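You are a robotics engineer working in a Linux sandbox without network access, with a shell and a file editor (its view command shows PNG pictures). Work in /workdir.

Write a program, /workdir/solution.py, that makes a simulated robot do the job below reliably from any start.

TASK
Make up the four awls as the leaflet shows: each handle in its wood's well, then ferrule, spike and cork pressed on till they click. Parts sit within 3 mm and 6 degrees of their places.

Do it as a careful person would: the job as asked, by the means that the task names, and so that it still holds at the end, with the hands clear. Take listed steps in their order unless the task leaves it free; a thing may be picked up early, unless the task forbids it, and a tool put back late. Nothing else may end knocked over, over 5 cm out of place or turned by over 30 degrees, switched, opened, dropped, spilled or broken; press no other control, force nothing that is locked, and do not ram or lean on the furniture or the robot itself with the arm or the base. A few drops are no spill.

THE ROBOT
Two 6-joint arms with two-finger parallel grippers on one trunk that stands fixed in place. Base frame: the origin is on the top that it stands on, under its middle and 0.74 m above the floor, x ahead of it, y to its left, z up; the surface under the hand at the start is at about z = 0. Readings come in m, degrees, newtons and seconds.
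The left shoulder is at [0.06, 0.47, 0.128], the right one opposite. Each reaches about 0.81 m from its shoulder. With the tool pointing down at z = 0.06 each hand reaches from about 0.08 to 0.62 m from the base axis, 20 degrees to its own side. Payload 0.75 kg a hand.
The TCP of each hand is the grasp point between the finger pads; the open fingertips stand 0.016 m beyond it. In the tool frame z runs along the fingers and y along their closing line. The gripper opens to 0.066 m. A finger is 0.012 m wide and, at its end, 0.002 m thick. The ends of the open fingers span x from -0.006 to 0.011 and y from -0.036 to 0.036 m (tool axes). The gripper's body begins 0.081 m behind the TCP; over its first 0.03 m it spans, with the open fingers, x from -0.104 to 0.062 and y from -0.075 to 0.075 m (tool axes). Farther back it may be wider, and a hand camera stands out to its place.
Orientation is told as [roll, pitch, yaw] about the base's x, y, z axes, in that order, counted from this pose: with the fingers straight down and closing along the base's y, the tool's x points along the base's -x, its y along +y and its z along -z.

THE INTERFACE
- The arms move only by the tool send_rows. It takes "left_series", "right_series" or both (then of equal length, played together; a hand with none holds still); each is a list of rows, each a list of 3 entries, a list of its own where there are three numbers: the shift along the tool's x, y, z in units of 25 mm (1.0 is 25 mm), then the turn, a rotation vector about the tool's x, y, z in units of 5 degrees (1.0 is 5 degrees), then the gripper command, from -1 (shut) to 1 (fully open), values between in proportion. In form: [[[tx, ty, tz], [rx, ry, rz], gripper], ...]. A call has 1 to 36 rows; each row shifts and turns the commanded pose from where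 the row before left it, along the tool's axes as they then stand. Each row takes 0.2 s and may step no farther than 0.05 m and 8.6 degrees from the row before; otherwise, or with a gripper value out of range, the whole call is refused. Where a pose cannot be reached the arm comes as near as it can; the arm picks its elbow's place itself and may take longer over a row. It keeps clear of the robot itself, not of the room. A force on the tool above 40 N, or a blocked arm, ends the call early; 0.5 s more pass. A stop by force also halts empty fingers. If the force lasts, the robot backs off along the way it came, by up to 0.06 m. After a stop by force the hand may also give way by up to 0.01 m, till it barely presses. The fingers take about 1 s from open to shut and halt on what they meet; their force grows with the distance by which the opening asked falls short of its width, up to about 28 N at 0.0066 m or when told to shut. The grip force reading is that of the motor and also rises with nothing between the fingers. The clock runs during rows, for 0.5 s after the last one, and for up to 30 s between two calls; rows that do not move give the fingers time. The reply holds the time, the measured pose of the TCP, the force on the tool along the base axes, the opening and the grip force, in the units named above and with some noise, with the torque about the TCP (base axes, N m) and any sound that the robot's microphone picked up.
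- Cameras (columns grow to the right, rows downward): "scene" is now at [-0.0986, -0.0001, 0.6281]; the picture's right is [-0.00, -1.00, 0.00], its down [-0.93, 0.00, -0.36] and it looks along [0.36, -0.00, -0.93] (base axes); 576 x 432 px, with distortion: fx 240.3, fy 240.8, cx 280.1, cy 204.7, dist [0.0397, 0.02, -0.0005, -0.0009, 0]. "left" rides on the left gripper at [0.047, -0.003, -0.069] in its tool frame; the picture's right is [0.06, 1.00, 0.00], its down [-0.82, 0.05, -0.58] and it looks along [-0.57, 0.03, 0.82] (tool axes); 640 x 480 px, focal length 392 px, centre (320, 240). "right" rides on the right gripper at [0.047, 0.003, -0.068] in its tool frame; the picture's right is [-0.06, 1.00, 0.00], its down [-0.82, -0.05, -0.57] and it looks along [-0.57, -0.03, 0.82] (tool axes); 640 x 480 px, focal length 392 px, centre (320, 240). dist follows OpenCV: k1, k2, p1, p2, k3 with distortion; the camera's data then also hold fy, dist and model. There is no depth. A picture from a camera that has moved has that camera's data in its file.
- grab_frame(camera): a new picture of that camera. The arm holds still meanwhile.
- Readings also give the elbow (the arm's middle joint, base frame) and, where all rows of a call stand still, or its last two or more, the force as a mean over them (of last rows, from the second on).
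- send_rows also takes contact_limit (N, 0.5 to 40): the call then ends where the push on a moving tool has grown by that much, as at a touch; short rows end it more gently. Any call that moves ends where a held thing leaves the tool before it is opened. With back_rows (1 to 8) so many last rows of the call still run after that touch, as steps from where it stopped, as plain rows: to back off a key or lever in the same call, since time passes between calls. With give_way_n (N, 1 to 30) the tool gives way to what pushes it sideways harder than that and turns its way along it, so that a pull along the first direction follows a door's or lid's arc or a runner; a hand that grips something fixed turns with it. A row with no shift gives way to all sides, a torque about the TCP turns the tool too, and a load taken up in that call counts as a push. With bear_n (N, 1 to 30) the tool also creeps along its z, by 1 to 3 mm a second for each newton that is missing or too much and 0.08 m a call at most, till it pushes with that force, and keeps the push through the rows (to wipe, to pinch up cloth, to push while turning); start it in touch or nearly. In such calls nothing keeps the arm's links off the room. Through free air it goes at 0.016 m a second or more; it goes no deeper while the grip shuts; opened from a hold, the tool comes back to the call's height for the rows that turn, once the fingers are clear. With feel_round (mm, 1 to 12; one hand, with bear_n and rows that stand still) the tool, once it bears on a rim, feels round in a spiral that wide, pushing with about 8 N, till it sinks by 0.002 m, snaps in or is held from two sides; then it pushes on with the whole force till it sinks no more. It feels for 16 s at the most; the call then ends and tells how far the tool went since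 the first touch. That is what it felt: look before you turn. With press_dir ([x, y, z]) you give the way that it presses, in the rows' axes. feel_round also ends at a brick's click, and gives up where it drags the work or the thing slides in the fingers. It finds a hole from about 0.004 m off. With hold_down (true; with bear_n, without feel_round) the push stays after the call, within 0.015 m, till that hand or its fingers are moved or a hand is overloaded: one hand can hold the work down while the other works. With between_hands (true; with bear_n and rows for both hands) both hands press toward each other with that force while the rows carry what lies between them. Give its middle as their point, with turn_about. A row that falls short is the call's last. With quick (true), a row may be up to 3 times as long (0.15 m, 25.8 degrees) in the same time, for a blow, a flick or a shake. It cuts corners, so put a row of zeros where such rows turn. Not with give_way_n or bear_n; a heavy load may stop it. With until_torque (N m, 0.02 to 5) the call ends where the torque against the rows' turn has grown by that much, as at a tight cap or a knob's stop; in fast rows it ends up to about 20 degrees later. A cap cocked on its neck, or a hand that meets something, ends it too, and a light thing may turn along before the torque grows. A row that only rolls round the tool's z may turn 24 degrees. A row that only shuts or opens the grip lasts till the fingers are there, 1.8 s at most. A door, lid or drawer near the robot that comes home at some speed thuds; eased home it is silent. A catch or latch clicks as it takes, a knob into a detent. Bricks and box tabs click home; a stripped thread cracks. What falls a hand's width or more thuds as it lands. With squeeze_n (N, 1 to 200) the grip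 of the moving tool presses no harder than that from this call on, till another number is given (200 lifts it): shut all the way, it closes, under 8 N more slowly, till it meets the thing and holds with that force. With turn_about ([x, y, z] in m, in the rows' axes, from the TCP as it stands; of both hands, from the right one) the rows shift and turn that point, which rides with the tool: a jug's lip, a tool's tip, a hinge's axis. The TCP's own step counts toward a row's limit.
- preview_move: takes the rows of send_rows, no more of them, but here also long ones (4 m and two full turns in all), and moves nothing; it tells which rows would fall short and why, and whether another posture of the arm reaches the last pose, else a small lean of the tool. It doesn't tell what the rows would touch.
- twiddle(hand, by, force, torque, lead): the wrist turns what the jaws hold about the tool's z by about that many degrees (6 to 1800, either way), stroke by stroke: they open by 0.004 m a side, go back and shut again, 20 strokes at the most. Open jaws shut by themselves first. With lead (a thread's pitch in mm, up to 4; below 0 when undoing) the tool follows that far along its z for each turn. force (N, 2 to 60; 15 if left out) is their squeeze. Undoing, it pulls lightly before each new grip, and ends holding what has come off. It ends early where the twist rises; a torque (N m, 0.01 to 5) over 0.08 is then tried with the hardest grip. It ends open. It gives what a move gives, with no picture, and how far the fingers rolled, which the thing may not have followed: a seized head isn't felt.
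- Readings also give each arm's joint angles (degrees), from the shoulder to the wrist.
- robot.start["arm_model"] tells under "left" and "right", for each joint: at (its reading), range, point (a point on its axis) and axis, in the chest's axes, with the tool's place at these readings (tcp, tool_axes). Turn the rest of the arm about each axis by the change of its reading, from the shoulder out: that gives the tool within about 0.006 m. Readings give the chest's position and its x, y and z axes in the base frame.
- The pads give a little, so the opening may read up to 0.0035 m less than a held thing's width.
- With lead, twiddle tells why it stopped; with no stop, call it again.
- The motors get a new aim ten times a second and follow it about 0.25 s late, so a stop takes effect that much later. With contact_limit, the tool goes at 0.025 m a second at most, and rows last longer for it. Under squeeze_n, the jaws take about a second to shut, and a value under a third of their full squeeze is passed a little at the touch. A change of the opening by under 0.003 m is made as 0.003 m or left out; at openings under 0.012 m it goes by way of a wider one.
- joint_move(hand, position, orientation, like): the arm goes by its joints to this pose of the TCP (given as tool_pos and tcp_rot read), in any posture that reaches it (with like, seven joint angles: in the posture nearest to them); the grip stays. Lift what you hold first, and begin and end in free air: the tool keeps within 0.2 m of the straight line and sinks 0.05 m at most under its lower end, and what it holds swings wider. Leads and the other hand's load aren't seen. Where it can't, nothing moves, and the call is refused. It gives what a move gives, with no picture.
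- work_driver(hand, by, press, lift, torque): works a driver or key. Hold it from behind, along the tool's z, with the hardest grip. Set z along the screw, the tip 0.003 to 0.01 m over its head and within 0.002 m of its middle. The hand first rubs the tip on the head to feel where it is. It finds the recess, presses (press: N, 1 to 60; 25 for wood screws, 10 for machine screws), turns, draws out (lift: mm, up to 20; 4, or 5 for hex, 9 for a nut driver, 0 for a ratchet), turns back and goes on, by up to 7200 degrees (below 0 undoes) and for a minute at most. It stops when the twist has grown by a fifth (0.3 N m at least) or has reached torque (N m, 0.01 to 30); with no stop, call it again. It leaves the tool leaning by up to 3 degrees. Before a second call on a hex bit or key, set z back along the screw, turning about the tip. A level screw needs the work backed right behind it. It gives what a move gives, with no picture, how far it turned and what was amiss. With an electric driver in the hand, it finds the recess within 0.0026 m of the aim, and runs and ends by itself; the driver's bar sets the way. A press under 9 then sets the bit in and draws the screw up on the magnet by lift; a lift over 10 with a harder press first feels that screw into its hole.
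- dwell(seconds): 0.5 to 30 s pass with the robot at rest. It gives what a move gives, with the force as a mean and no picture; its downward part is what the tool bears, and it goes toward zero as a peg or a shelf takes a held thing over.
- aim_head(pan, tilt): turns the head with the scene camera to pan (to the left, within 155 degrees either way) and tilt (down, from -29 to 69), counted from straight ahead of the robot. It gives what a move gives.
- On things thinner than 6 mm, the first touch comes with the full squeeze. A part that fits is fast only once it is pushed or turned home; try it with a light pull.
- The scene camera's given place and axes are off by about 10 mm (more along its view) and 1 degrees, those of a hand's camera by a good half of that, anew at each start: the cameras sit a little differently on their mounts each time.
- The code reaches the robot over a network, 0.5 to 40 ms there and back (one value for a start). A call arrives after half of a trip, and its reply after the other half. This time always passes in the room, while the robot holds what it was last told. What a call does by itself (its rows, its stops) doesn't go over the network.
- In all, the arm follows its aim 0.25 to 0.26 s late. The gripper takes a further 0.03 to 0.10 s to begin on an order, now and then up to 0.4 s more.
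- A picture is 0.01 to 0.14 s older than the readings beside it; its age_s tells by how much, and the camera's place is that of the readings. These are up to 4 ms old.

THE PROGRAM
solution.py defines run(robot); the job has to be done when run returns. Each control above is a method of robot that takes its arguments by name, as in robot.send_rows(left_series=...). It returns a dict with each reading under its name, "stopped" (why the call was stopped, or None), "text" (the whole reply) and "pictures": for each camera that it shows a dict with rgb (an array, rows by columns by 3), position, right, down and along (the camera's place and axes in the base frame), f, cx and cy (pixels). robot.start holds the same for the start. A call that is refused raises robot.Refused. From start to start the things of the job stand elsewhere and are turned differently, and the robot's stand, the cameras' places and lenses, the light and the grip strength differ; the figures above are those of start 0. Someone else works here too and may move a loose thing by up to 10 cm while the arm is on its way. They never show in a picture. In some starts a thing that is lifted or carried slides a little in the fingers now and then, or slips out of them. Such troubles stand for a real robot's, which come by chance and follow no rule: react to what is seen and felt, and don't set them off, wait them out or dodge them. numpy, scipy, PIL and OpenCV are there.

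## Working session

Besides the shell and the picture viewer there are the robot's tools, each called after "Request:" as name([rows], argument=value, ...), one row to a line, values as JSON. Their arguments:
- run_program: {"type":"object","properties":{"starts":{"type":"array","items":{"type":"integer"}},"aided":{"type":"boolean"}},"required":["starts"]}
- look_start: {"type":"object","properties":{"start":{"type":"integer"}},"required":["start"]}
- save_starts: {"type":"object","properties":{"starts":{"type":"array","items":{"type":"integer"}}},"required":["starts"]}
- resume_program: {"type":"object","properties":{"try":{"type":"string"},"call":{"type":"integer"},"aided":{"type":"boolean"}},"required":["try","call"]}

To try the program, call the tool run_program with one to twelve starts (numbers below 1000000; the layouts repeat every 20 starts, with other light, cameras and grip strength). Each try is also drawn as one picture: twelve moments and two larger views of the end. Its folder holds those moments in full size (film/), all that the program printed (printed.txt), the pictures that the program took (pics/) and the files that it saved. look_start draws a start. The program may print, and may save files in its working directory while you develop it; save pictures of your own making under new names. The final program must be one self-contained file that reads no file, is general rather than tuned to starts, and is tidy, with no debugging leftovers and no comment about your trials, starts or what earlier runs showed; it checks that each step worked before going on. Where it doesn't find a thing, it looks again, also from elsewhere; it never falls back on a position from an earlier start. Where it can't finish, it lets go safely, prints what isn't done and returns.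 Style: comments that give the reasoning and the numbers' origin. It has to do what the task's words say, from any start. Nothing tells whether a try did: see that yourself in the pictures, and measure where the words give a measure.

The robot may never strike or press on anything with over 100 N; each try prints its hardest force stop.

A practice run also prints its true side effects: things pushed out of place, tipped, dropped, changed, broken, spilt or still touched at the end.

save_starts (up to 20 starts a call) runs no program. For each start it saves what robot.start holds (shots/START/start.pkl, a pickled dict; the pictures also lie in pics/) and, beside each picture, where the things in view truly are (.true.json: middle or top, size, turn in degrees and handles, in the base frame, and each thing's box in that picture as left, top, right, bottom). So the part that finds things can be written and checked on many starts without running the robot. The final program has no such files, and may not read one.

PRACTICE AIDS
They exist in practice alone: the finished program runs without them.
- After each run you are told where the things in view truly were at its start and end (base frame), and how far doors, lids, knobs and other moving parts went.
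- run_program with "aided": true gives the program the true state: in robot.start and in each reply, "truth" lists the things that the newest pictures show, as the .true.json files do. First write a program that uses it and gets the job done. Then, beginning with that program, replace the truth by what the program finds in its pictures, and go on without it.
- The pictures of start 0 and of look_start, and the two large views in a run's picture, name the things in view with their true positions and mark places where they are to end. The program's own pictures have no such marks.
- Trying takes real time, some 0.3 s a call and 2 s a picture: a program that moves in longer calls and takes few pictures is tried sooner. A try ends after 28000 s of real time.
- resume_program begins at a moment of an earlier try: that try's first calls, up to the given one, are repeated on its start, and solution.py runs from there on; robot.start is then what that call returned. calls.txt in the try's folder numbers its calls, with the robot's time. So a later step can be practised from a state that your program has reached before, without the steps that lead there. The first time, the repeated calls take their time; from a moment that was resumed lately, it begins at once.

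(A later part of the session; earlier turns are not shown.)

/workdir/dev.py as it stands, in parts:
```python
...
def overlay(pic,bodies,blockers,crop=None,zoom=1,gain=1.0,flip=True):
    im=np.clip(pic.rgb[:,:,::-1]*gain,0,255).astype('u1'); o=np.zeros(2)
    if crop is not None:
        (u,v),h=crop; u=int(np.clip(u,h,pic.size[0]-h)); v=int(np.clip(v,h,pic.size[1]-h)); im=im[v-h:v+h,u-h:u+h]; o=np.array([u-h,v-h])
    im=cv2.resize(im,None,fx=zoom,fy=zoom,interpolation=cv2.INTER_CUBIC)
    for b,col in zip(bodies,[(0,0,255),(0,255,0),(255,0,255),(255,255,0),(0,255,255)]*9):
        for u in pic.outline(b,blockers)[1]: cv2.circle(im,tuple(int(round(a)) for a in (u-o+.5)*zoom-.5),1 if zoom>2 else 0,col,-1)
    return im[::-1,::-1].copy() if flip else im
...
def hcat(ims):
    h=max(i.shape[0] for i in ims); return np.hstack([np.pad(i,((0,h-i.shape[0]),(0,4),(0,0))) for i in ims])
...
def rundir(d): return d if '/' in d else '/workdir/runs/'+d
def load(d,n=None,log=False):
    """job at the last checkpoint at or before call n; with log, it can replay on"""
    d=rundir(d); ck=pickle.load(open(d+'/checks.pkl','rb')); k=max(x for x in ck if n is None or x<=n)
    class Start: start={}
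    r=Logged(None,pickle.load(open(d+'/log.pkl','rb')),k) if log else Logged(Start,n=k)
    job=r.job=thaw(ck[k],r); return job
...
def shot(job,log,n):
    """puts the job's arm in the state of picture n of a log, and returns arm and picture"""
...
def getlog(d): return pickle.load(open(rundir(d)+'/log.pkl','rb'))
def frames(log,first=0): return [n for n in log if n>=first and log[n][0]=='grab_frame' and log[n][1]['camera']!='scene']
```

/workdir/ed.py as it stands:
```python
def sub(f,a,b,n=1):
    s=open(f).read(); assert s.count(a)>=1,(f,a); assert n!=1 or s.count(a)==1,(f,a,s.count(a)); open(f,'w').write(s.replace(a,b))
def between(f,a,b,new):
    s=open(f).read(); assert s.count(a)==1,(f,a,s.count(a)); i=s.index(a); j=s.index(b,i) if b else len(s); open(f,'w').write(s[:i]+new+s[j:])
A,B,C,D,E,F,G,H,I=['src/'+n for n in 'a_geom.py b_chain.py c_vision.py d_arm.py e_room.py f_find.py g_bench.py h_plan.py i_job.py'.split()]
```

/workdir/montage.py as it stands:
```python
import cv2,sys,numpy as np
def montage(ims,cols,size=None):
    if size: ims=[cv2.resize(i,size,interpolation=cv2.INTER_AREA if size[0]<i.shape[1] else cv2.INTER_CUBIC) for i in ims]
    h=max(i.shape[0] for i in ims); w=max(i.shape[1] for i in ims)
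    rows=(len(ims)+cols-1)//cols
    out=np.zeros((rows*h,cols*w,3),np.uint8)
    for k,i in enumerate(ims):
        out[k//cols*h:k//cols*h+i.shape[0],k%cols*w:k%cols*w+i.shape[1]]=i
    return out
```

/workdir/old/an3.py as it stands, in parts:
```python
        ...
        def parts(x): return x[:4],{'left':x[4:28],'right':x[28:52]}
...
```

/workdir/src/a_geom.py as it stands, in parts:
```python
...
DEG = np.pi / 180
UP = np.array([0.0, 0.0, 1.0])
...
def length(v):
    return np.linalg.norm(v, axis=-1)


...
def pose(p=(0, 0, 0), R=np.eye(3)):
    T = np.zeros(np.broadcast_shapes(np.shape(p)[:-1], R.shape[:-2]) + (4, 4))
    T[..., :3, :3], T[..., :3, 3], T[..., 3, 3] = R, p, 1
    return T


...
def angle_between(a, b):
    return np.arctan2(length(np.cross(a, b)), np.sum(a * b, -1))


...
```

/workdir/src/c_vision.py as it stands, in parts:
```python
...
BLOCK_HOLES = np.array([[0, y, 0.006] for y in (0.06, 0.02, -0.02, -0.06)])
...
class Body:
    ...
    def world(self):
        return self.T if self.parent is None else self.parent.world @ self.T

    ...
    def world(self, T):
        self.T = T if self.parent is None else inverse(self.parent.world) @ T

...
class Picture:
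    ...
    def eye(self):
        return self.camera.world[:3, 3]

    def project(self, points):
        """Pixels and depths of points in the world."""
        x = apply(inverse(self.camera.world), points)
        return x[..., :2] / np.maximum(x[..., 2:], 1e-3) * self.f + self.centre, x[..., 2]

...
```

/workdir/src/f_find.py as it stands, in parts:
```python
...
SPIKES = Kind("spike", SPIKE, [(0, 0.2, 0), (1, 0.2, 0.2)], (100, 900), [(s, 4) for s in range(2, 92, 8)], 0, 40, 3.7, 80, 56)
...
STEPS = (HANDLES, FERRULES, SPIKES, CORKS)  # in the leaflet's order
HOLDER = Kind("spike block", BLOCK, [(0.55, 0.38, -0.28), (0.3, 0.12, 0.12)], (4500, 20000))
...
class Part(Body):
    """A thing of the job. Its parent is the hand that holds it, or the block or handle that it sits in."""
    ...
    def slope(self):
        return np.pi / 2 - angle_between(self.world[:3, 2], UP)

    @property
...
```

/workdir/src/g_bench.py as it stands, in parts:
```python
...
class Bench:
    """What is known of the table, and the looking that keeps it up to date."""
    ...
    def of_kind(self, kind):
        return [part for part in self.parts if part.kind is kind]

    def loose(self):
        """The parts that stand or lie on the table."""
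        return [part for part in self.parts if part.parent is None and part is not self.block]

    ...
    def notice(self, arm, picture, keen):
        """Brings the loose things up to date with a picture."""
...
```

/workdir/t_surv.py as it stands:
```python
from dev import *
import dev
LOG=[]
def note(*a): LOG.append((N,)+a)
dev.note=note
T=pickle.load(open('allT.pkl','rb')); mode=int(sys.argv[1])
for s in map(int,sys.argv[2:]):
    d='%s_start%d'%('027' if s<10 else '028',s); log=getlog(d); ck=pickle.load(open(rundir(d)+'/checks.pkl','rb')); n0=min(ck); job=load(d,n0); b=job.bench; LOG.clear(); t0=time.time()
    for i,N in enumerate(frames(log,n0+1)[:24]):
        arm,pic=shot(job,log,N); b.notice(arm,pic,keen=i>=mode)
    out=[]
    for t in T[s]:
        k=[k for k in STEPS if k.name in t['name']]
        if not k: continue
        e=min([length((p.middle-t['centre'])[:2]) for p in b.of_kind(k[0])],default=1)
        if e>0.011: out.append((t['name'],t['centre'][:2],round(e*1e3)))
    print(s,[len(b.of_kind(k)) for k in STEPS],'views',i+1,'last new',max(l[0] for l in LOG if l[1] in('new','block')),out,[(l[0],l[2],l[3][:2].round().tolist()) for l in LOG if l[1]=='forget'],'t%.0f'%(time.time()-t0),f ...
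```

```bash
cd /workdir && cat dev.py && cat >> dev.py <<'EOF'
Bench.missed=set(); Part.wedged=False
EOF
timeout 500 python t_surv.py 10 0 2 6 11 2>&1 | tail -12
```

```text
import pickle, glob, json, sys, time
from montage import *
exec(''.join(open(f).read() for f in sorted(glob.glob('/workdir/src/[a-y]_*.py'))))
exec(open('/workdir/devhook.py').read())
np.set_printoptions(precision=2, suppress=True, linewidth=190, floatmode='fixed')
TW=np.array([1e3,1e3,1e3,57.3,57.3,57.3])
def overlay(pic,bodies,blockers,crop=None,zoom=1,gain=1.0,flip=True):
    im=np.clip(pic.rgb[:,:,::-1]*gain,0,255).astype('u1'); o=np.zeros(2)
    if crop is not None:
        (u,v),h=crop; u=int(np.clip(u,h,pic.size[0]-h)); v=int(np.clip(v,h,pic.size[1]-h)); im=im[v-h:v+h,u-h:u+h]; o=np.array([u-h,v-h])
    im=cv2.resize(im,None,fx=zoom,fy=zoom,interpolation=cv2.INTER_CUBIC)
    for b,col in zip(bodies,[(0,0,255),(0,255,0),(255,0,255),(255,255,0),(0,255,255)]*9):
        for u in pic.outline(b,blockers)[1]: cv2.circle(im,tuple(int(round(a)) for a in (u-o+.5)*zoom-.5),1 if zoom>2 else 0,col,-1)
    return im[::-1,::-1].copy() if flip else im
def logpic(e):
    hand=Body(finger_shape(e['opening']),e['hand']); cam=Body(None,e['cam'],hand); return Picture(e['shot'],cam),hand
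def section(pic,T,half,z0,z1,res=8,gain=1.0):
    z=T[:3,2]; x=unit(np.cross(z,pic.eye-T[:3,3]))
    u,v=np.meshgrid(np.arange(-half*res,half*res+1)/res,np.arange(z1*res,z0*res-1,-1)/res)
    P=T[:3,3]+u[...,None]*MM*x+v[...,None]*MM*z; px=pic.project(P)[0].astype('f4')
    return np.clip(cv2.remap(pic.rgb,px[...,0],px[...,1],cv2.INTER_CUBIC)[:,:,::-1]*gain,0,255).astype('u1')
def hcat(ims):
    h=max(i.shape[0] for i in ims); return np.hstack([np.pad(i,((0,h-i.shape[0]),(0,4),(0,0))) for i in ims])
def sets():
    return {int(f.split('start')[1].split('/')[0]):pickle.load(open(f,'rb')) for f in sorted(glob.glob('/workdir/runs/02[01]*/pics.pkl'))}
KN={k.name:k for k in (HANDLES,FERRULES,SPIKES,CORKS,HOLDER)}
def rundir(d): return d if '/' in d else '/workdir/runs/'+d
def load(d,n=None,log=False):
    """job at the last checkpoint at or before call n; with log, it can replay on"""
    d=rundir(d); ck=pickle.load(open(d+'/checks.pkl','rb')); k=max(x for x in ck if n is None or x<=n)
    class Start: start={}
    r=Logged(None,pickle.load(open(d+'/log.pkl','rb')),k) if log else Logged(Start,n=k)
    job=r.job=thaw(ck[k],r); return job
def replay(d,n):
    """the job just after it has dealt with call n"""
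    job=load(d,n,True); job.robot.stop_at=n+1; DEV['most']=99
    try: job.work()
    except Abort as e: print('stopped',e)
    return job
def shot(job,log,n):
    """puts the job's arm in the state of picture n of a log, and returns arm and picture"""
    name,kw,rep=log[n]; arm=job.bench.arms[kw['camera']=='right']
    for a in job.bench.arms: a.take(log[max(k for k in log if k<n and 'left_opening' in log[k][2])][2]); a.correct(None)
    class R:
        pending=None; 
        def grab_frame(self,camera):
            r=dict(rep); r['pictures']={k:dict(s,rgb=cv2.imdecode(np.frombuffer(s['rgb'],'u1'),1) if isinstance(s['rgb'],bytes) else s['rgb']) for k,s in rep['pictures'].items()}; return r
    R.n=n; old=arm.robot; arm.robot=R(); pic=arm.picture(); arm.robot=old
    job.bench.calibration.update(arm,pic,job.bench.blockers(arm)); return arm,pic
def getlog(d): return pickle.load(open(rundir(d)+'/log.pkl','rb'))
def frames(log,first=0): return [n for n in log if n>=first and log[n][0]=='grab_frame' and log[n][1]['camera']!='scene']
Traceback (most recent call last):
  File "/workdir/t_surv.py", line 10, in <module>
    arm,pic=shot(job,log,N); b.notice(arm,pic,keen=i>=mode)
            ~~~~^^^^^^^^^^^
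  File "/workdir/dev.py", line 43, in shot
    for a in job.bench.arms: a.take(log[max(k for k in log if k<n and 'left_opening' in log[k][2])][2]); a.correct(None)
                             ~~~~~~^^^^^^^^^^^^^^^^^^^^^^^^^^^^^^^^^^^^^^^^^^^^^^^^^^^^^^^^^^^^^^^^^^^^
  File "<string>", line 676, in take
AttributeError: 'Arm' object has no attribute 'bias'
```

```bash
cd /workdir && cat src/h_plan.py
```

```text
# ---------------------------------------------------------------- planning grips

# The point of the pads that meets a part's axis: 4 mm from the tips, which then clear the table
# when they take a lying cork.
PAD, TIP = np.array([[3, 0, 12], [3, 0, 16.4]]) * MM
SLANTS = np.radians(np.arange(-150, 151, 5))  # of the fingers against a part's axis
SPINS = pose(R=about(Z, np.radians(np.arange(0, 360, 10))))  # of the hand round that axis
HOVER = 5 * MM  # a part is lined up this far above where it enters
DRAG_OPENING = 0.038  # a cork measures 29 mm across its corners
SOFT_LIMITS = np.radians([4, 12, 12, 12, 12, 12])  # joints are better kept this far inside their limits
RELAY = 3.5  # the cost of setting a part down and taking it again

# Which arm takes a part, and at what pose; ways lists the stops that may follow, each with what it leaves to pay.
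Plan = namedtuple("Plan", "part arm T ways")


class Stop(Body):
    """A place for a part: its pose there, in the frame of what it then sits in, and whether it is to stay."""

    def __init__(self, kind, T, parent=None, final=False, wood=None, spins=SPINS):
        super().__init__(kind.shape, T, parent)
        self.depth = kind.entry - kind.home if parent else 0
        self.final, self.wood, self.spins = final, wood, spins

    @property
    def mouth(self):
        """Where the part's foot enters."""
        return apply(self.world, UP * self.depth)


def holds(station, slants=SLANTS, point=PAD):
    """Tool poses, in a part's frame, that put a point of the tool on its axis."""
    R = attitude(0, slants)
    return pose(station * UP - (R @ np.asarray(point)[..., None])[..., 0], R)


def off_table(T, opening):
    """Tool poses, raised where need be for the fingertips (10 by 2 mm) to clear the table."""
    lowest = apply(T, TIP)[..., 2] - np.abs(T[..., 2, :2]) @ [5 * MM, opening / 2 + 2 * MM]
    return shifted(T, np.maximum(0, 0.8 * MM - lowest)[..., None] * UP)


def way_back(T):
    """The empty hand comes and goes midway between straight up and the camera's line of sight, so
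    that the place stays in view."""
    return unit(UP + T[..., :3, :3] @ [0.57, 0, -0.82])


def way_in(T):
    """From where a held part comes to hover over its place; it stays short of the next awl."""
    return 0.045 * UP + 0.025 * unit(T[..., :3, :3] @ [0.57, 0, -0.82]) * [1, 1, 0]


class Planner:
    """Chooses arm, grip and way for a part. Most parts go straight to their awl. Where no arm reaches
    both places, or a lying part points the wrong way, it is set down in between and taken again."""

    def __init__(self, bench):
        self.bench, self.room, self.arms = bench, bench.room, bench.arms
        self.failed = []  # arm and tool pose of each attempt that has not worked

    def rate(self, arm, kind, stop, hold, opening, skip):
        """For each hold: the cost of the best tool pose that gives it at the stop, and that pose. The closing line
        stays within 11 degrees of level. Leaning more than some 60 degrees, the wrist cannot line a part up."""
        T = off_table(stop.world @ stop.spins @ hold[:, None], opening)
        lean, roll = np.arctan2(-T[..., 2, 0], -T[..., 2, 2]), np.abs(T[..., 2, 1])
        cost = (lean / ((35 if stop.parent else 55) * DEG)) ** 2 + (roll / 0.2) ** 2
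        cost[(roll > 0.2) | (lean < -62 * DEG) | (lean > 66 * DEG)] = np.inf
        cost[cost < np.inf] += self.rate_poses(arm, kind, stop, T[cost < np.inf], opening, skip)
        return cost.min(1), T[np.arange(len(hold)), cost.argmin(1)]

    def rate_poses(self, arm, kind, stop, T, opening, skip):
        """What counts against tool poses and the ways to them: joints near their limits, little room, a hidden stop,
        and likeness to an attempt that has failed."""
        rise = (stop.depth + HOVER) * UP
        way = np.stack([T] + [shifted(T, d) for d in (0.03 * way_back(T), 0.09 * way_back(T), rise, rise + way_in(T))])
        q = arm.solve(way)
        spare = arm.spare(q).min(0)
        cost = 1.5 * (np.maximum(0, 1 - spare / SOFT_LIMITS) ** 2).sum(-1) + 0.2 * (q[0, :, 5] / 2) ** 2
        usable = (spare.min(-1) > 0) & (np.ptp(q, axis=0).max(-1) < 45 * DEG)
        gap = np.where(usable, 1.0, 0)
        for angles in q:
            usable = gap > 1 * MM
            if not usable.any():
                return np.inf
            gap[usable] = np.minimum(gap[usable], self.room.clearance(arm, angles[usable], opening, skip, landing=True))
        eyes = apply(way[1:3, usable].reshape(-1, 4, 4), arm.camera.T[:3, 3])
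        target = apply(stop.world, kind.middle if stop.parent is None else UP * max(stop.depth + 2 * MM, kind.middle[2]))
        for body in self.room.fixtures + self.bench.parts:
            if body not in skip and length(body.world[:3, 3] - target) < 0.25:
                cost[usable] += body.hides(target, eyes).reshape(2, -1).sum(0)
        for used, before in self.failed:
            alike = (used is arm) * np.exp(-2 * ((T - before)[:, :3, :3] ** 2).sum((1, 2)))
            cost += (length((T - before)[:, :3, 3]) < 0.025) * (0.4 + 1.5 * alike)
        return cost + np.where(gap > 1 * MM, 3 * np.maximum(0, 1 - gap / 0.016) ** 2, np.inf)

    def rate_stop(self, arm, part, stop, hold):
        return self.rate(arm, part.kind, stop, hold, part.kind.opening, self.bench.company(stop.parent) + [part])

    def elbow_room(self, part, spots):
        """How far spots on the table are from the robot, the furniture and the other parts."""
        balls = np.vstack([self.room.robot_balls(None, False)] + [other.balls(other.world) for other in self.bench.parts if other is not part])
        gaps = [(length(spots[..., None, :2] - balls[:, :2]) - balls[:, 3]).min(-1)]
        for body in self.room.solids:
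            gaps += [solid.distance(apply(inverse(body.world), spots * [1, 1, 0] + 0.01 * UP)) for solid in body.shape.solids]
        return np.min(gaps, axis=0)

    def resting(self, part):
        """The stop at which a part is now. Close to a wall it is taken 3 mm off its middle; shutting draws it away."""
        if part.parent:
            return Stop(part.kind, part.T, part.parent)
        shifts = np.vstack([np.zeros(3), 3 * MM * heading(np.radians(np.arange(0, 360, 30)))])
        return Stop(part.kind, shifted(part.T, shifts[np.minimum(self.elbow_room(part, part.middle + shifts), 0.018).argmax()]))

    def relays(self, part, goals):
        """Where a part may be set down on its way: on free table, or a spike in another handle or the block."""
        kind, stops = part.kind, []
        lying = kind is CORKS or part.slope < 75 * DEG  # a fallen part may have to be turned before it can be set up
        if kind is SPIKES:
            holes = [Stop(kind, pose(UP * kind.home), handle) for handle in self.bench.wanting(kind)]
            holes += [Stop(kind, pose(hole), block) for block in self.bench.of_kind(HOLDER) for hole in BLOCK_HOLES]
            taken = self.bench.of_kind(SPIKES) + goals
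            stops = [stop for stop in holes if all(length(stop.world[:3, 3] - other.world[:3, 3]) > 0.015 for other in taken)]
        spots = np.pad(grid(np.arange(0.1, 0.5, 0.0125), np.arange(-0.35, 0.4, 0.0125)), ((0, 0), (0, 1)))
        free = self.elbow_room(part, spots) - lying * (kind.shape.height / 2 - 0.012)
        # Roomy spots near the middle, where both arms reach, come first; each further one keeps its distance.
        cost = length(spots - [0.24, 0, 0]) + 3 * np.maximum(0, 0.06 - free) + 9 * (free < 0.035)
        for count in range(18 if lying else 8):
            spot = spots[cost.argmin()]
            cost += 9 * (length(spots - spot) < 0.04 + 0.004 * count)
            if count < 8 and kind is not SPIKES:
                stops.append(Stop(kind, pose(spot), spins=SPINS[::2]))
            if lying:
                stops += [Stop(kind, kind.on_side(spot, a), spins=SPINS[::18]) for a in np.radians(np.arange(15 * (count % 2), 360, 30))]
        return stops

    def prospects(self, parts, others, ends):
        """Shortest ways from where the parts are, through other stops. ends tells, by goal and stop, what it costs to be left
        there. Returns what is then still to pay by goal and stop, and by part, goal, arm and hold; and the tool poses."""
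        stops = [(part, self.resting(part)) for part in parts] + [(parts[0], stop) for stop in others]
        rated = [[self.rate_stop(arm, part, stop, holds(part.kind.station)) for arm in self.arms] for part, stop in stops]
        costs, poses = (np.array([[entry[k] for entry in both] for both in rated]) for k in (0, 1))
        remains, count = ends, len(parts)
        for _ in range(3):
            in_hand = (costs + remains[..., None, None])[:, count:].min(1, initial=np.inf)
            remains = np.minimum(ends, RELAY + (costs + in_hand[:, None]).min((2, 3)))
        return remains, costs[:count, None] + in_hand, poses[:count]

    def choose_grip(self, parts, goals, early):
        """Pairs like parts with goals so that all of them cost least, and returns the plan for the cheapest pair; it has no
        arm if none is within reach. Early means that the spikes, which will be in the way, have yet to go on: then there
        is a plan only for a part that had better be moved before."""
        unsuited = np.where([[goal.wood == part.wood for goal in goals] for part in parts], 0, np.inf)
        now = future = list(self.bench.parts)
        if early:
            future = [part for part in now if part.kind is not SPIKES]
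            future += [Part(kind, pose(UP * kind.home), goal.parent) for goal in goals for kind in (SPIKES, CORKS)]
        for relayed in (False, True):
            stops = (self.relays(parts[0], goals) if relayed else []) + goals
            self.bench.parts[:] = future
            remains, totals, poses = self.prospects(parts, stops, np.where(np.eye(len(parts + stops))[-len(goals):], 0, np.inf))
            self.bench.parts[:] = now
            if early and relayed:
                stops, later = stops[:-len(goals)], remains[:, :-len(goals)]
                remains, totals, poses = self.prospects(parts, stops, later - (np.arange(later.shape[1]) < len(parts)))
            costs = remains[:, :len(parts)].T + unsuited
            pairs = list(zip(*linear_sum_assignment(np.minimum(costs, 100))))
            if max(costs[pair] for pair in pairs) < 2 * RELAY + 2:
                break
        note('costs', np.minimum(costs - RELAY, 99).ravel(), len(stops))  #D
        if early:
            pairs = [(p, g) for p, g in pairs if relayed and (costs[p, g] == np.inf or costs[p, g] < later[g, p] - 1.01)]
            if not pairs:
                return None
        p, g = min(pairs, key=lambda pair: totals[pair].min() + unsuited[pair])
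        a, h = np.unravel_index(totals[p, g].argmin(), totals.shape[2:])
        note('plan', parts[p].kind.name, parts[p].middle / MM, self.arms[a].side, '%.2f' % totals[p, g].min(), 5 * h - 150, 'to', goals[g].world[:2, 3] / MM)  #D
        if costs[p, g] == np.inf:
            return Plan(parts[p], None, None, [])
        return Plan(parts[p], self.arms[a], poses[p, a, h], list(zip(remains[g, len(parts):], stops)))

    def choose_stop(self, arm, ways):
        """Where the held part goes next, as it really sits in the fingers, and the tool's pose there. If none of the
        planned ways will do, it is set down at any relay."""
        part, best = arm.held, (np.inf,)
        hold = inverse(part.T)
        hold = pose(R=about(Z, np.pi / 2 - azimuth_of(hold[:3, 1]))) @ hold  # so that one spin is exactly level
        for remains, stop in sorted(ways + [(10 * RELAY, stop) for stop in self.relays(part, [])], key=lambda way: way[0]):
            if remains < best[0] and not getattr(stop.parent, "wedged", False):
                [cost], [T] = self.rate_stop(arm, part, stop, hold[None])
                if cost + remains < best[0]:
                    best = cost + remains, stop, T
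        if best[0] == np.inf:
            raise Setback("there was no place within reach for the " + part.kind.name)
        note('stop', best[1].final, best[1].world[:3, 3] / MM, best[1].world[:3, 2], '%.2f' % best[0], 'q', arm.solve(best[2]) / DEG)  #D
        return best[1:]

    def choose_pinch(self, part):
        """The arm and tool pose for gripping a part that stays where it is."""
        rated = [(arm, *self.rate_stop(arm, part, self.resting(part), holds(part.kind.station))) for arm in self.arms]
        arm, costs, T = min(rated, key=lambda entry: entry[1].min())
        if costs.min() == np.inf:
            raise Setback(f"the {part.kind.name} was out of reach")
        return arm, T[costs.argmin()]

    def choose_drag(self, part):
        """A cork that cannot be taken by its flanks is pinched any way round, and drawn along the table to where it can
        be taken however it then points. Returns the arm, its pose at the cork, and the shift."""
        kind, middle = part.kind, apply(self.resting(part).T, part.kind.middle)
        pinches = []
        for arm in self.arms:
            for spin in SPINS:
                costs, T = self.rate(arm, kind, Stop(kind, pose(middle), spins=spin[None]), holds(0), DRAG_OPENING, [part])
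                pinches += [(costs[k], arm, T[k]) for k in costs.argsort()[:3] if costs[k] < np.inf]
        pinches.sort(key=lambda pinch: pinch[0])
        best = (np.inf,)
        for distance, azimuth in grid((0.02, 0.04, 0.07, 0.1), np.radians(np.arange(0, 360, 30))):
            path = np.linspace(0.3, 1, 6)[:, None] * distance * heading(azimuth)
            if self.elbow_room(part, middle + path).min() < 0.016:
                continue
            lying = [Stop(kind, kind.on_side(middle + path[-1], azimuth_of(part.T[:3, 2]) + a)) for a in np.radians([0, 45, 90, 135])]
            after = 2 * np.mean([min(5, *(self.rate_stop(arm, part, stop, holds(kind.station))[0].min() for arm in self.arms)) for stop in lying])
            for cost, arm, T in pinches:
                if cost + after + 10 * distance >= best[0]:
                    break
                q = arm.solve(shifted(T, path))
                if arm.spare(q).min() > 0 and self.room.clearance(arm, q, DRAG_OPENING, [part], landing=True).min() > 3 * MM:
                    best = cost + after + 10 * distance, arm, T, path[-1]
        if best[0] == np.inf:
            raise Setback(f"the {kind.name} was out of reach")
        note('drag', best[1].side, best[0], best[2][:3, 2], best[3] / MM)  #D
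        return best[1:]

    def choose_press(self, part):
        """The arm, tool pose, point of the tool and opening for pressing a part home. The pads alone would
        slip: so the fingertips bear on a ferrule's rim (astride the tenon) or on a cork's top, and a
        spike is pinched where it tapers."""
        kind, slants = part.kind, SLANTS[np.abs(SLANTS) < 60 * DEG]
        point = np.outer(4 * np.tanh(slants / (3 * DEG)), [MM, 0, 0]) + TIP  # the tips' lower edge
        station, opening = kind.shape.height + 1 * MM, 13.2 * MM if kind is FERRULES else 4 * MM
        if kind is SPIKES:
            point, station, opening = np.tile(PAD, (len(slants), 1)), 83 * MM, kind.opening
        stop, options = Stop(kind, pose(UP * kind.home), part.parent), []
        stop.depth = 0
        for arm in self.arms:
            cost, T = self.rate(arm, kind, stop, holds(station, slants, point), opening, self.bench.company(part.parent))
            cost += 0.3 * np.abs(arm.solve(T) - arm.q).max(1)
            options.append((cost.min(), arm, T[cost.argmin()], point[cost.argmin()], opening))
            note('press plan', arm.side, cost.min(), slants[cost.argmin()] / DEG)  #D
        best = min(options, key=lambda option: option[0])
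        if best[0] == np.inf:
            raise Setback(f"the {kind.name} could not be reached for pressing")
        return best[1:]
```

```bash
cd /workdir && sed -n 1,266p src/d_arm.py
```

```text
# ---------------------------------------------------------------- calibration and arm motion

class Calibration:
    """A Kalman filter for what the readings get wrong. Per arm it holds an offset for each joint and
    a small twist of the tool, and then the place and turn of the rack, which is screwed down and so
    serves as the target in every picture that shows it."""

    # The hand is said to be 2 to 6 degrees off; most of that is in the wrist.
    ARM_DOUBT = np.r_[np.radians([1.2, 0.5, 0.6, 3, 2.5, 2.5]), [0.5 * MM] * 3, [0.35 * DEG] * 3]
    RACK_DOUBT = np.r_[0.02, 0.02, 0.2 * MM, 2 * DEG]
    # What constant offsets leave unexplained in a single posture.
    POSTURE_DOUBT = np.r_[[0.4 * MM] * 3, [0.12 * DEG] * 3]

    def __init__(self):
        self.x = np.r_[np.zeros(26), RACK_HEIGHT, 0]
        self.P = np.diag(np.r_[self.ARM_DOUBT, self.ARM_DOUBT, self.RACK_DOUBT] ** 2)
        self.rack = Body(RACK, np.eye(4))

    def place_rack(self, T):
        self.x[[24, 25, 27]] = *T[:2, 3], azimuth_of(T[:3, 0])
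        self.rack.T = pose(self.x[24:27], about(Z, self.x[27]))

    def fix_rack(self):
        """From here on the rack defines the frame, so that what has been found stays where it is."""
        self.P -= self.P[:, 24:] @ np.linalg.solve(self.P[24:, 24:], self.P[24:])

    def update(self, arm, picture, blockers):
        """Fits the rack in a hand's picture and corrects the hand's pose by it. Tells whether the rack was seen."""
        rack, hand = self.rack.T, arm.hand.T
        arm_to_rack = carry(rack[:3, 3] - hand[:3, 3])
        H = np.zeros((6, 28))
        H[:3, 24:27], H[5, 27] = np.eye(3), 1
        H[:, arm.slot] = -arm_to_rack @ np.c_[arm.chain.jacobian(arm.q + arm.errors[:6], hand[:3, 3]), np.kron(np.eye(2), hand[:3, :3])]
        S = H @ self.P @ H.T + arm_to_rack @ np.diag(self.POSTURE_DOUBT ** 2) @ arm_to_rack.T
        seen, reaches = Body(RACK, rack), (7, 5, 3, 2, 2)
        if np.sqrt(S.diagonal()[:3].max()) > 2 * MM:
            ray = unit(rack[:3, 3] - picture.eye)
            guesses = [nudged(rack, np.r_[ray * depth * MM, 0, 0, yaw * DEG]) for depth in (-15, 0, 15) for yaw in (-4, 0, 4)]
            seen.T, reaches = picture.search(seen, blockers, 70, guesses, blur=4)[1], (14, 10) + reaches
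        [quality], C = fit([(picture, seen)], [(seen, rack, np.linalg.inv(S))], blockers, reaches)
        if quality.share < 0.75 or quality.count < 75:
            return False
        K = self.P @ H.T @ np.linalg.inv(S)
        self.x += K @ twist_to(rack, seen.T)
        self.P -= K @ (S - C) @ K.T
        self.rack.T = pose(self.x[24:27], about(Z, self.x[27]))
        # What remains belongs to this posture: the hand takes it up until it next travels.
        arm.correct(self.rack.T @ inverse(seen.T) @ hand)
        return True


class Arm:
    """One arm. Angles (q) are as the motors read them; poses are where the hand truly is."""

    # The wrist keeps 22 degrees from its singularity. Beyond 76 degrees toward the other shoulder
    # the upper arm meets the trunk, and with the elbow bent by less than 26 the height is unsteady.
    LOW, HIGH = np.radians([[-75.5, -50, 26, -165, 22, -165], [100, 70, 148, 165, 120, 165]])
    STIFFNESS = np.array([43, 265, 227, 78, 37, 10.4])  # the joints are springs; N m per radian, measured in presses
    NIMBLE = [1, 3, 4]  # the shoulder and the wrist's first two joints, which make the small moves
    WIDEST = 0.066

    def __init__(self, robot, side, calibration):
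        self.robot, self.side, self.calibration = robot, side, calibration
        self.outward = 1 if side == "left" else -1
        self.slot = slice(0, 12) if side == "left" else slice(12, 24)
        self.chain = Chain(robot.start["arm_model"][side], np.array(robot.start["chest position"]))
        self.hand, self.local, self.corrected, self.held = Body(None, np.eye(4)), np.eye(4), False, None
        self.sighted = set()  # the awls that it has seen in this posture
        self.grip, self.clicks = 1.0, 0
        # The tool's readings are off by a steady twist of about a millimetre. The sums are for its least-squares
        # estimate, and begin with the weight of a guess of zero.
        self.bias, self.sums = np.zeros(6), np.c_[0.05 * np.eye(3), np.zeros((3, 2))]
        self.take(robot.start)
        self.aim, self.sent = self.chain.forward(self.q), self.q
        self.first = self.read, camera_pose(robot.start["pictures"][side])
        self.camera = Body(None, self.mount, self.hand)

    # ---- where it is

    @property
    def errors(self):
        return self.calibration.x[self.slot]

    @property
    def mount(self):
        """The camera's pose on the tool, as the robot tells it."""
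        return inverse(nudged(self.first[0], -self.bias)) @ self.first[1]

    @property
    def tool(self):
        return pose(self.errors[6:9], turn(self.errors[9:])) @ self.local

    def pose_at(self, q):
        return self.chain.forward(q + self.errors[:6]) @ self.tool

    def solve(self, T):
        return self.chain.solve(T @ inverse(self.tool)) - self.errors[:6]

    def spare(self, q):
        """How far the angles are inside their limits; below zero, they are outside."""
        q = q * [self.outward, 1, 1, 1, 1, 1]
        return np.minimum(q - self.LOW, self.HIGH - q)

    def correct(self, T):
        """Takes T as the hand's true pose in this posture; None goes back to the calibration."""
        self.local, self.corrected, self.sighted = np.eye(4), T is not None, set()
        if self.corrected:
            self.local = inverse(self.pose_at(self.q)) @ T
        self.hand.T = self.pose_at(self.q)

    def take(self, reply):
        R = Rotation.from_euler("xyz", reply[self.side + "_tcp_rot"], degrees=True).as_matrix() @ attitude(0, 0)
        self.read, self.angles = pose(reply[self.side + "_tool_pos"], R), reply[self.side + "_joint angles"]
        self.q = self.chain.solve(nudged(self.read, -self.bias))
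        self.opening = reply[self.side + "_opening"]
        self.clicks += "snap" in str(reply.get("heard"))
        self.hand.T, self.hand.shape = self.pose_at(self.q), finger_shape(self.opening)

    def picture(self):
        """Takes a picture. The camera's place is free of the readings' bias, which thus shows as the hand turns."""
        reply = self.robot.grab_frame(camera=self.side)
        shot = reply["pictures"][self.side]
        self.clicks += "snap" in str(reply.get("heard"))
        turned = np.eye(3) - self.read[:3, :3] @ self.first[0][:3, :3].T
        miss = twist_to(camera_pose(shot) @ inverse(self.first[1]) @ self.first[0], self.read)
        self.sums += turned.T @ np.c_[turned, miss[:3], miss[3:]]
        self.bias = np.linalg.solve(self.sums[:, :3], self.sums[:, 3:]).T.ravel()
        self.q = self.chain.solve(camera_pose(shot) @ inverse(self.mount))  # the joints creep between calls
        self.hand.T = self.pose_at(self.q)
        return Picture(shot, self.camera)

    def find_fingers(self, picture):
        """Shifts the camera on its mount until the fingers are where the picture shows them."""
        fingers = Body(self.hand.shape, self.hand.T)
        self.camera.T = self.mount
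        ray = unit(fingers.T[:3, 3] - picture.eye)
        seen = picture.search(fingers, [], 110, [shifted(fingers.T, ray * k * MM) for k in range(-30, 31, 2)], blur=3)[1]
        self.camera.world = self.hand.T @ inverse(seen) @ self.camera.world
        [quality], _ = fit([(picture, self.hand)], [(self.camera, self.hand.T @ self.mount, spread(6, 0.4))], [], (8, 5, 3, 2, 2))
        return quality.share > 0.8

    # ---- how it moves

    def send(self, commands, **options):
        """One row for each set of commanded angles. A stop or a row that falls short is a setback."""
        for first in range(0, len(commands), 36):
            rows, aim = [], self.aim
            for T in self.chain.forward(np.array(commands[first:first + 36])):
                step = (twist_to(aim, T).reshape(2, 3) @ aim[:3, :3] / [[0.025], [5 * DEG]]).round(7)
                rows.append([*step.tolist(), self.grip])
                aim = T
            reply = self.robot.send_rows(**{self.side + "_series": rows}, **options)
            self.take(reply)
            if reply["stopped"] or "out of reach" in reply["text"]:
                self.aim, self.sent = self.chain.forward(self.q), self.q
                raise Setback(reply["stopped"] or "a pose was out of reach")
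            self.aim = aim
        self.sent = commands[-1]

    @staticmethod
    def band(q):
        """The middle and half the width of the band of commands within which friction keeps the joints at these angles.
        Shoulder and elbow sag under the arm's weight. The figures (degrees) are a least-squares fit to small moves in many postures."""
        sag = 0.14 + 1.04 * np.sin(q[1]) + 0.65 * np.sin(q[1] + q[2])
        return q - np.radians([0, sag, 0.29, 0, 0, 0]), np.radians([0.1, 0.44 + 0.53 * abs(sag), 0.35, 0.07, 0.15, 0.19])

    def follow(self, path, fine=False):
        """Goes through these angles. Each joint's command keeps to the band's edge while the joint moves, and
        for two more rows as it lags. Then it returns to the middle, where the joint does not creep on."""
        path = np.array([self.q, *path] + [path[-1]] * 3)
        steps = np.diff(path, axis=0)
        moving = np.sign(steps) * (np.abs(steps) > 0.004 * DEG)
        way = moving.copy()
        for lag in (1, 2):
            way[lag:] = np.where(way[lag:], way[lag:], moving[:-lag])
        middle, half = np.swapaxes([self.band(q) for q in path[1:]], 0, 1)
        commands = middle + way * half
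        if fine:  # the robot ignores steps of about a millimetre, unless the tool also turns a little
            commands[-3::-2, 5] -= 1 * DEG
        self.send(commands)

    def swing(self, corners):
        """Straight lines in joint space, in rows of at most 30 mm and 6 degrees, halting at each corner."""
        path = []
        for a, b in zip([self.q, *corners], corners):
            T = self.chain.forward(np.linspace(a, b, 21))
            steps = np.array([length(twist_to(A, B).reshape(2, 3)) for A, B in zip(T, T[1:])])
            rows = int(20 * (steps / [0.03, 6 * DEG]).max()) + 2
            path += [*np.linspace(a, b, rows + 1)[1:], b]
        self.follow(path[:-1])

    def slide(self, goal, step=0.008):
        """A straight line to a pose, or by a shift."""
        begin = self.hand.T
        twist = np.r_[goal, 0, 0, 0] if np.ndim(goal) == 1 else twist_to(begin, goal)
        rows = int(max(length(twist[:3]) / step, length(twist[3:]) / (4 * DEG))) + 2
        path = self.solve(np.array([nudged(begin, twist * k / rows) for k in range(1, rows + 1)]))
        if self.spare(path[-1]).min() < min(-8 * DEG, self.spare(self.q).min() - 2 * DEG):
            raise Setback("a pose was beyond the joints' limits")
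        before = self.q  #D
        self.follow(path, fine=True)
        note('slid', twist_to(self.chain.forward(path[-1]), self.chain.forward(self.q)) * TW, (self.q - path[-1]) / DEG * 10, (path[-1] - before) / DEG)  #D

    def trim(self, point, goal):
        """Takes a point that rides with the hand to a goal nearby. The wrist's first two joints line it up, then the
        shoulder moves alone: these have little play, and friction holds the others."""
        J = self.chain.jacobian(self.q + self.errors[:6], point)[:3]
        wrist, shoulder = np.zeros((2, 6))
        shoulder[1], *wrist[3:5] = np.linalg.solve(J[:, self.NIMBLE], goal - point)
        shares = np.linspace(0, 1, 3 + int(length(J @ shoulder) / 0.003))[:, None]
        self.follow([self.q + wrist / 2, self.q + wrist, *(self.q + wrist + shoulder * shares)], fine=True)

    def feel_down(self, point, spot):
        """Lowers a point that rides with the hand to a spot, in steps so short that it presses with only some 4 N if it lands
        on something first. Tells whether it did."""
        grip, stalls = apply(inverse(self.hand.T), point), 0
        while point[2] > spot[2] + 1 * MM and stalls < 2:
            self.trim(point, np.r_[spot[:2], point[2] - 3.5 * MM])
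            before, point = point, apply(self.hand.T, grip)
            stalls += before[2] - point[2] < 1.5 * MM
            note('felt', (point - spot) / MM, self.robot.last[self.side + '_force'])  #D
        return stalls == 2

    def press(self, point, force, depth):
        """Pushes down with a point that rides with the hand, 3 N more at each step. Sideways drift is steered against. It ends
        at a click, after sinking by depth, or on sliding off. Tells whether it was borne up to the full force instead."""
        clicks, grip = self.clicks, apply(inverse(self.hand.T), point)
        rock = np.r_[np.zeros(5), 1.5 * DEG]  # makes the robot take small steps, as in follow
        middle, half = self.band(self.q)
        self.sent = middle - half * np.sign(self.chain.jacobian(self.q, point)[2]) * [0, 1, 1, 0, 1, 0]
        borne = False
        with suppress(Setback):  # the robot stops by itself at 40 N, or if the part gets away from the fingers
            for _ in range(round(force / 3)):
                now = apply(self.hand.T, grip)
                J = self.chain.jacobian(self.q + self.errors[:6], now)[:3]
                step = J.T @ (-3 * UP) / self.STIFFNESS
                step[self.NIMBLE] += 0.7 * np.linalg.solve(J[:, self.NIMBLE], (point - now) * [1, 1, 0])
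                self.send([self.sent + step / 2 + rock, self.sent + step, self.sent + step + rock, self.sent + step])
                note('press', 3 * (_ + 1), (apply(self.hand.T, grip) - point) / MM, self.robot.last[self.side + '_force'], self.opening, self.clicks > clicks)  #D
                moved = apply(self.hand.T, grip) - point
                borne = self.clicks == clicks and -moved[2] < depth and length(moved[:2]) < 2.5 * MM
                if not borne:
                    break
            self.relax()
        return borne

    def relax(self):
        """Takes the push off whatever the hand bears on."""
        self.send(np.linspace(self.sent, self.band(self.q)[0], 5)[1:])

    def set_opening(self, width, wait=True):
        self.grip = float(np.clip(2 * width / self.WIDEST - 1, -1, 1))
        if wait:
            self.send([self.sent] * 3)

    def get_in_step(self):
        """Rows count from the commanded pose, which is not told and strays over long moves; a joint move sets it to a known one."""
        sent = self.band(self.q)[0]
        aim = self.chain.forward(sent)
        told = nudged(aim, self.bias)
        angles = Rotation.from_matrix(told[:3, :3] @ attitude(0, 0)).as_euler("xyz", degrees=True)
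        with suppress(self.robot.Refused):  # then nothing has changed
            self.take(self.robot.joint_move(hand=self.side, position=told[:3, 3].tolist(), orientation=angles.tolist(), like=self.angles))
            self.sent, self.aim = sent, aim
```

```bash
cd /workdir && ls runs | tail -14 && cat > t_surv2.py <<'EOF'
from dev import *
import dev
LOG=[]
def note(*a): LOG.append((N,)+a)
dev.note=note
mode=int(sys.argv[1]); missed=int(sys.argv[2])
for d in sys.argv[3:]:
    log=getlog(d); ck=pickle.load(open(rundir(d)+'/checks.pkl','rb')); n0=min(ck); job=load(d,n0); b=job.bench; LOG.clear(); t0=time.time()
    truth={}
    for n in frames(log):
        if n<=n0:
            for t in log[n][2].get('truth') or []: truth[t['name']]=t
    b.parts.clear(); b.block=Part(HOLDER,np.eye(4)); b.stock=[b.block]+[Part(SPIKES,pose(h),b.block) for h in BLOCK_HOLES]
    b.missed=set(STEPS) if missed else set()
    F=[n for n in frames(log) if n<=n0][16:]
    for i,N in enumerate(F):
        arm,pic=shot(job,log,N); b.notice(arm,pic,keen=i>=mode)
    out=[]
    for t in truth.values():
        k=[k for k in STEPS if k.name in t['name']]
        if not k: continue
        e=min([length((p.middle-t['centre'])[:2]) for p in b.of_kind(k[0])],default=1)
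        if e>0.013: out.append((t['name'],t['centre'][:2],round(e*1e3)))
    print(d,[len(b.of_kind(k)) for k in STEPS],'views',i+1,out,[(l[0],l[2],l[3][:2].round().tolist()) for l in LOG if l[1]=='forget'],[(p.kind.name[0],round(p.slope/DEG)) for p in b.loose()],'t%.0f'%(time.time()-t0),flush=True)
EOF
(timeout 550 python t_surv2.py 10 0 037_start4 037_start5 037_start11 2>&1 | tail -12) & (timeout 550 python t_surv2.py 0 1 037_start4 037_start5 037_start11 2>&1 | tail -12); wait
```

```text
035_start10
035_start16
035_start3
035_start8
036_start1
036_start10
036_start3
036_start8
037_start11
037_start12
037_start4
037_start5
037_start7
037_start9
Traceback (most recent call last):
  File "/workdir/t_surv2.py", line 17, in <module>
    arm,pic=shot(job,log,N); b.notice(arm,pic,keen=i>=mode)
                             ~~~~~~~~^^^^^^^^^^^^^^^^^^^^^^
  File "<string>", line 1427, in notice
  File "<string>", line 1192, in discover
  File "<string>", line 1167, in recognise
  File "<string>", line 1075, in fit_on_table
TypeError: can't multiply sequence by non-int of type 'numpy.bool'
037_start4 [4, 4, 4, 4] views 9 [] [] [('h', 90), ('h', 90), ('c', -3), ('f', 90), ('f', 90), ('h', 90), ('h', 90), ('f', 90), ('f', 90), ('c', -3), ('c', -3), ('c', -3)] t5
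037_start5 [4, 4, 4, 4] views 4 [] [] [('h', 90), ('c', -3), ('c', -3), ('h', 90), ('h', 90), ('h', 90), ('f', 90), ('f', 90), ('c', -3), ('c', -3), ('f', 90), ('f', 90)] t2
037_start11 [4, 4, 4, 4] views 6 [] [] [('h', 90), ('h', 90), ('c', -3), ('f', 90), ('f', 90), ('f', 90), ('c', -3), ('h', 90), ('f', 90), ('c', -3), ('c', -3), ('h', 90)] t4
```

```bash
cd /workdir && cat > /tmp/e6.py <<'EOF'
from ed import *
sub(F,"        return np.pi / 2 - angle_between(self.world[:3, 2], UP)\n","        return float(np.pi / 2 - angle_between(self.world[:3, 2], UP))\n")
EOF
PYTHONPATH=. python /tmp/e6.py; grep -n "^MM\|^DEG\|DEG =" src/a_geom.py; (timeout 550 python t_surv2.py 0 1 037_start4 037_start5 037_start11 2>&1 | tail -12) & (timeout 550 python t_surv2.py 0 1 037_start7 037_start9 037_start12 036_start8 2>&1 | tail -12); wait
```

```text
13:MM = 1e-3
14:DEG = np.pi / 180
037_start4 [4, 4, 8, 4] views 9 [] [(89, 'spike', [371.0, 303.0])] [('h', 90), ('h', 90), ('c', -3), ('f', 90), ('f', 90), ('s', -59), ('h', 90), ('h', 90), ('f', 90), ('f', 90), ('c', -3), ('c', -3), ('s', -49), ('s', -62), ('s', 43), ('c', -3)] t33
037_start5 [4, 4, 9, 4] views 4 [] [] [('h', 90), ('c', -3), ('c', -3), ('s', -42), ('h', 90), ('h', 90), ('h', 90), ('f', 90), ('f', 90), ('s', 47), ('c', -3), ('s', -27), ('s', -27), ('s', -25), ('c', -3), ('f', 90), ('f', 90)] t24
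037_start11 [4, 4, 8, 4] views 6 [] [(69, 'spike', [475.0, 268.0]), (80, 'spike', [474.0, 288.0])] [('h', 90), ('h', 90), ('h', 90), ('c', -3), ('f', 90), ('f', 90), ('f', 90), ('c', -3), ('s', -56), ('s', 38), ('h', 90), ('f', 90), ('s', -48), ('c', -3), ('s', -49), ('c', -3)] t34
037_start7 [4, 4, 5, 4] views 5 [] [] [('c', -3), ('f', 90), ('f', 90), ('s', 41), ('h', 90), ('h', 90), ('h', 90), ('h', 90), ('f', 90), ('c', -3), ('c', -3), ('c', -3), ('f', 90)] t28
037_start9 [4, 4, 5, 4] views 12 [] [] [('h', 90), ('h', 90), ('f', 90), ('f', 90), ('f', 90), ('h', 90), ('c', -3), ('c', -3), ('s', 58), ('f', 90), ('c', -3), ('c', -3), ('h', 90)] t43
037_start12 [4, 4, 4, 4] views 6 [('drilled spike block', [0.374, -0.141], 19)] [(75, 'spike', [118.0, 66.0]), (78, 'spike', [417.0, 341.0])] [('c', -3), ('c', -3), ('c', -3), ('f', 90), ('h', 90), ('f', 90), ('f', 90), ('f', 90), ('c', -3), ('h', 90), ('h', 90), ('h', 90)] t30
036_start8 [4, 4, 5, 4] views 8 [('drilled spike block', [0.404, -0.208], 20)] [] [('h', 90), ('h', 90), ('h', 90), ('c', -3), ('f', 90), ('c', -3), ('f', 90), ('s', 41), ('h', 90), ('c', -3), ('f', 90), ('f', 90), ('c', -3)] t30
```

```bash
cd /workdir && cat > t_surv3.py <<'EOF'
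# false finds of fallen parts, with everything known
from dev import *
import dev
LOG=[]
def note(*a): LOG.append((N,)+a)
dev.note=note
ims=[]
for d in sys.argv[2:]:
    log=getlog(d); ck=pickle.load(open(rundir(d)+'/checks.pkl','rb')); t0=time.time(); out=[]
    ks=sorted(ck)
    for n0 in ks[::3]:
        job=load(d,n0); b=job.bench
        if any(a.held for a in b.arms): continue
        F=frames(log,n0+1)[:1]
        for N in F:
            b.missed=set(STEPS); before=list(b.parts); LOG.clear()
            arm,pic=shot(job,log,N); b.notice(arm,pic,keen=True)
            for p in b.parts:
                if p not in before:
                    out.append((N,p.kind.name,(p.middle*1e3).round().tolist(),round(p.slope/DEG),np.round(np.r_[p.dbg[0],p.dbg[1],p.dbg[3]],2).tolist()))
                    ims.append(overlay(pic,[p],[],crop=(pic.project(p.middle)[0],100),zoom=1.5,gain=1.3))
    print(d,'t%.0f'%(time.time()-t0),*out,sep='\n  ',flush=True)
if ims:
    ims+= [ims[0]*0]*(-len(ims)%5)
    cv2.imwrite(sys.argv[1],np.vstack([hcat(ims[i:i+5]) for i in range(0,len(ims),5)]))
EOF
(timeout 570 python t_surv3.py v/a.png 037_start4 037_start5 037_start11 2>&1 | tail -32) & (timeout 570 python t_surv3.py v/b.png 037_start7 037_start9 037_start12 2>&1 | tail -32); wait
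```

```text
037_start7
  t15
037_start9
  t29
  (495, 'spike', [473.0, 247.0, 42.0], 59, [0.71, 1.0, 0.83, 87.0, 0.68])
  (717, 'cork', [586.0, -364.0, 8.0], -3, [0.93, 1.0, 0.98, 136.0, 0.89])
037_start12
  t8
  (782, 'spike', [421.0, 331.0, 43.0], 61, [0.69, 1.0, 0.77, 87.0, 0.7])
037_start4
  t19
  (804, 'spike', [316.0, 64.0, 40.0], -63, [0.7, 1.0, 0.8, 82.0, 0.72])
037_start5
  t35
  (284, 'ferrule', [506.0, 197.0, 7.0], 90, [0.9, 1.0, 0.98, 85.0, 0.87])
037_start11
  t15
```

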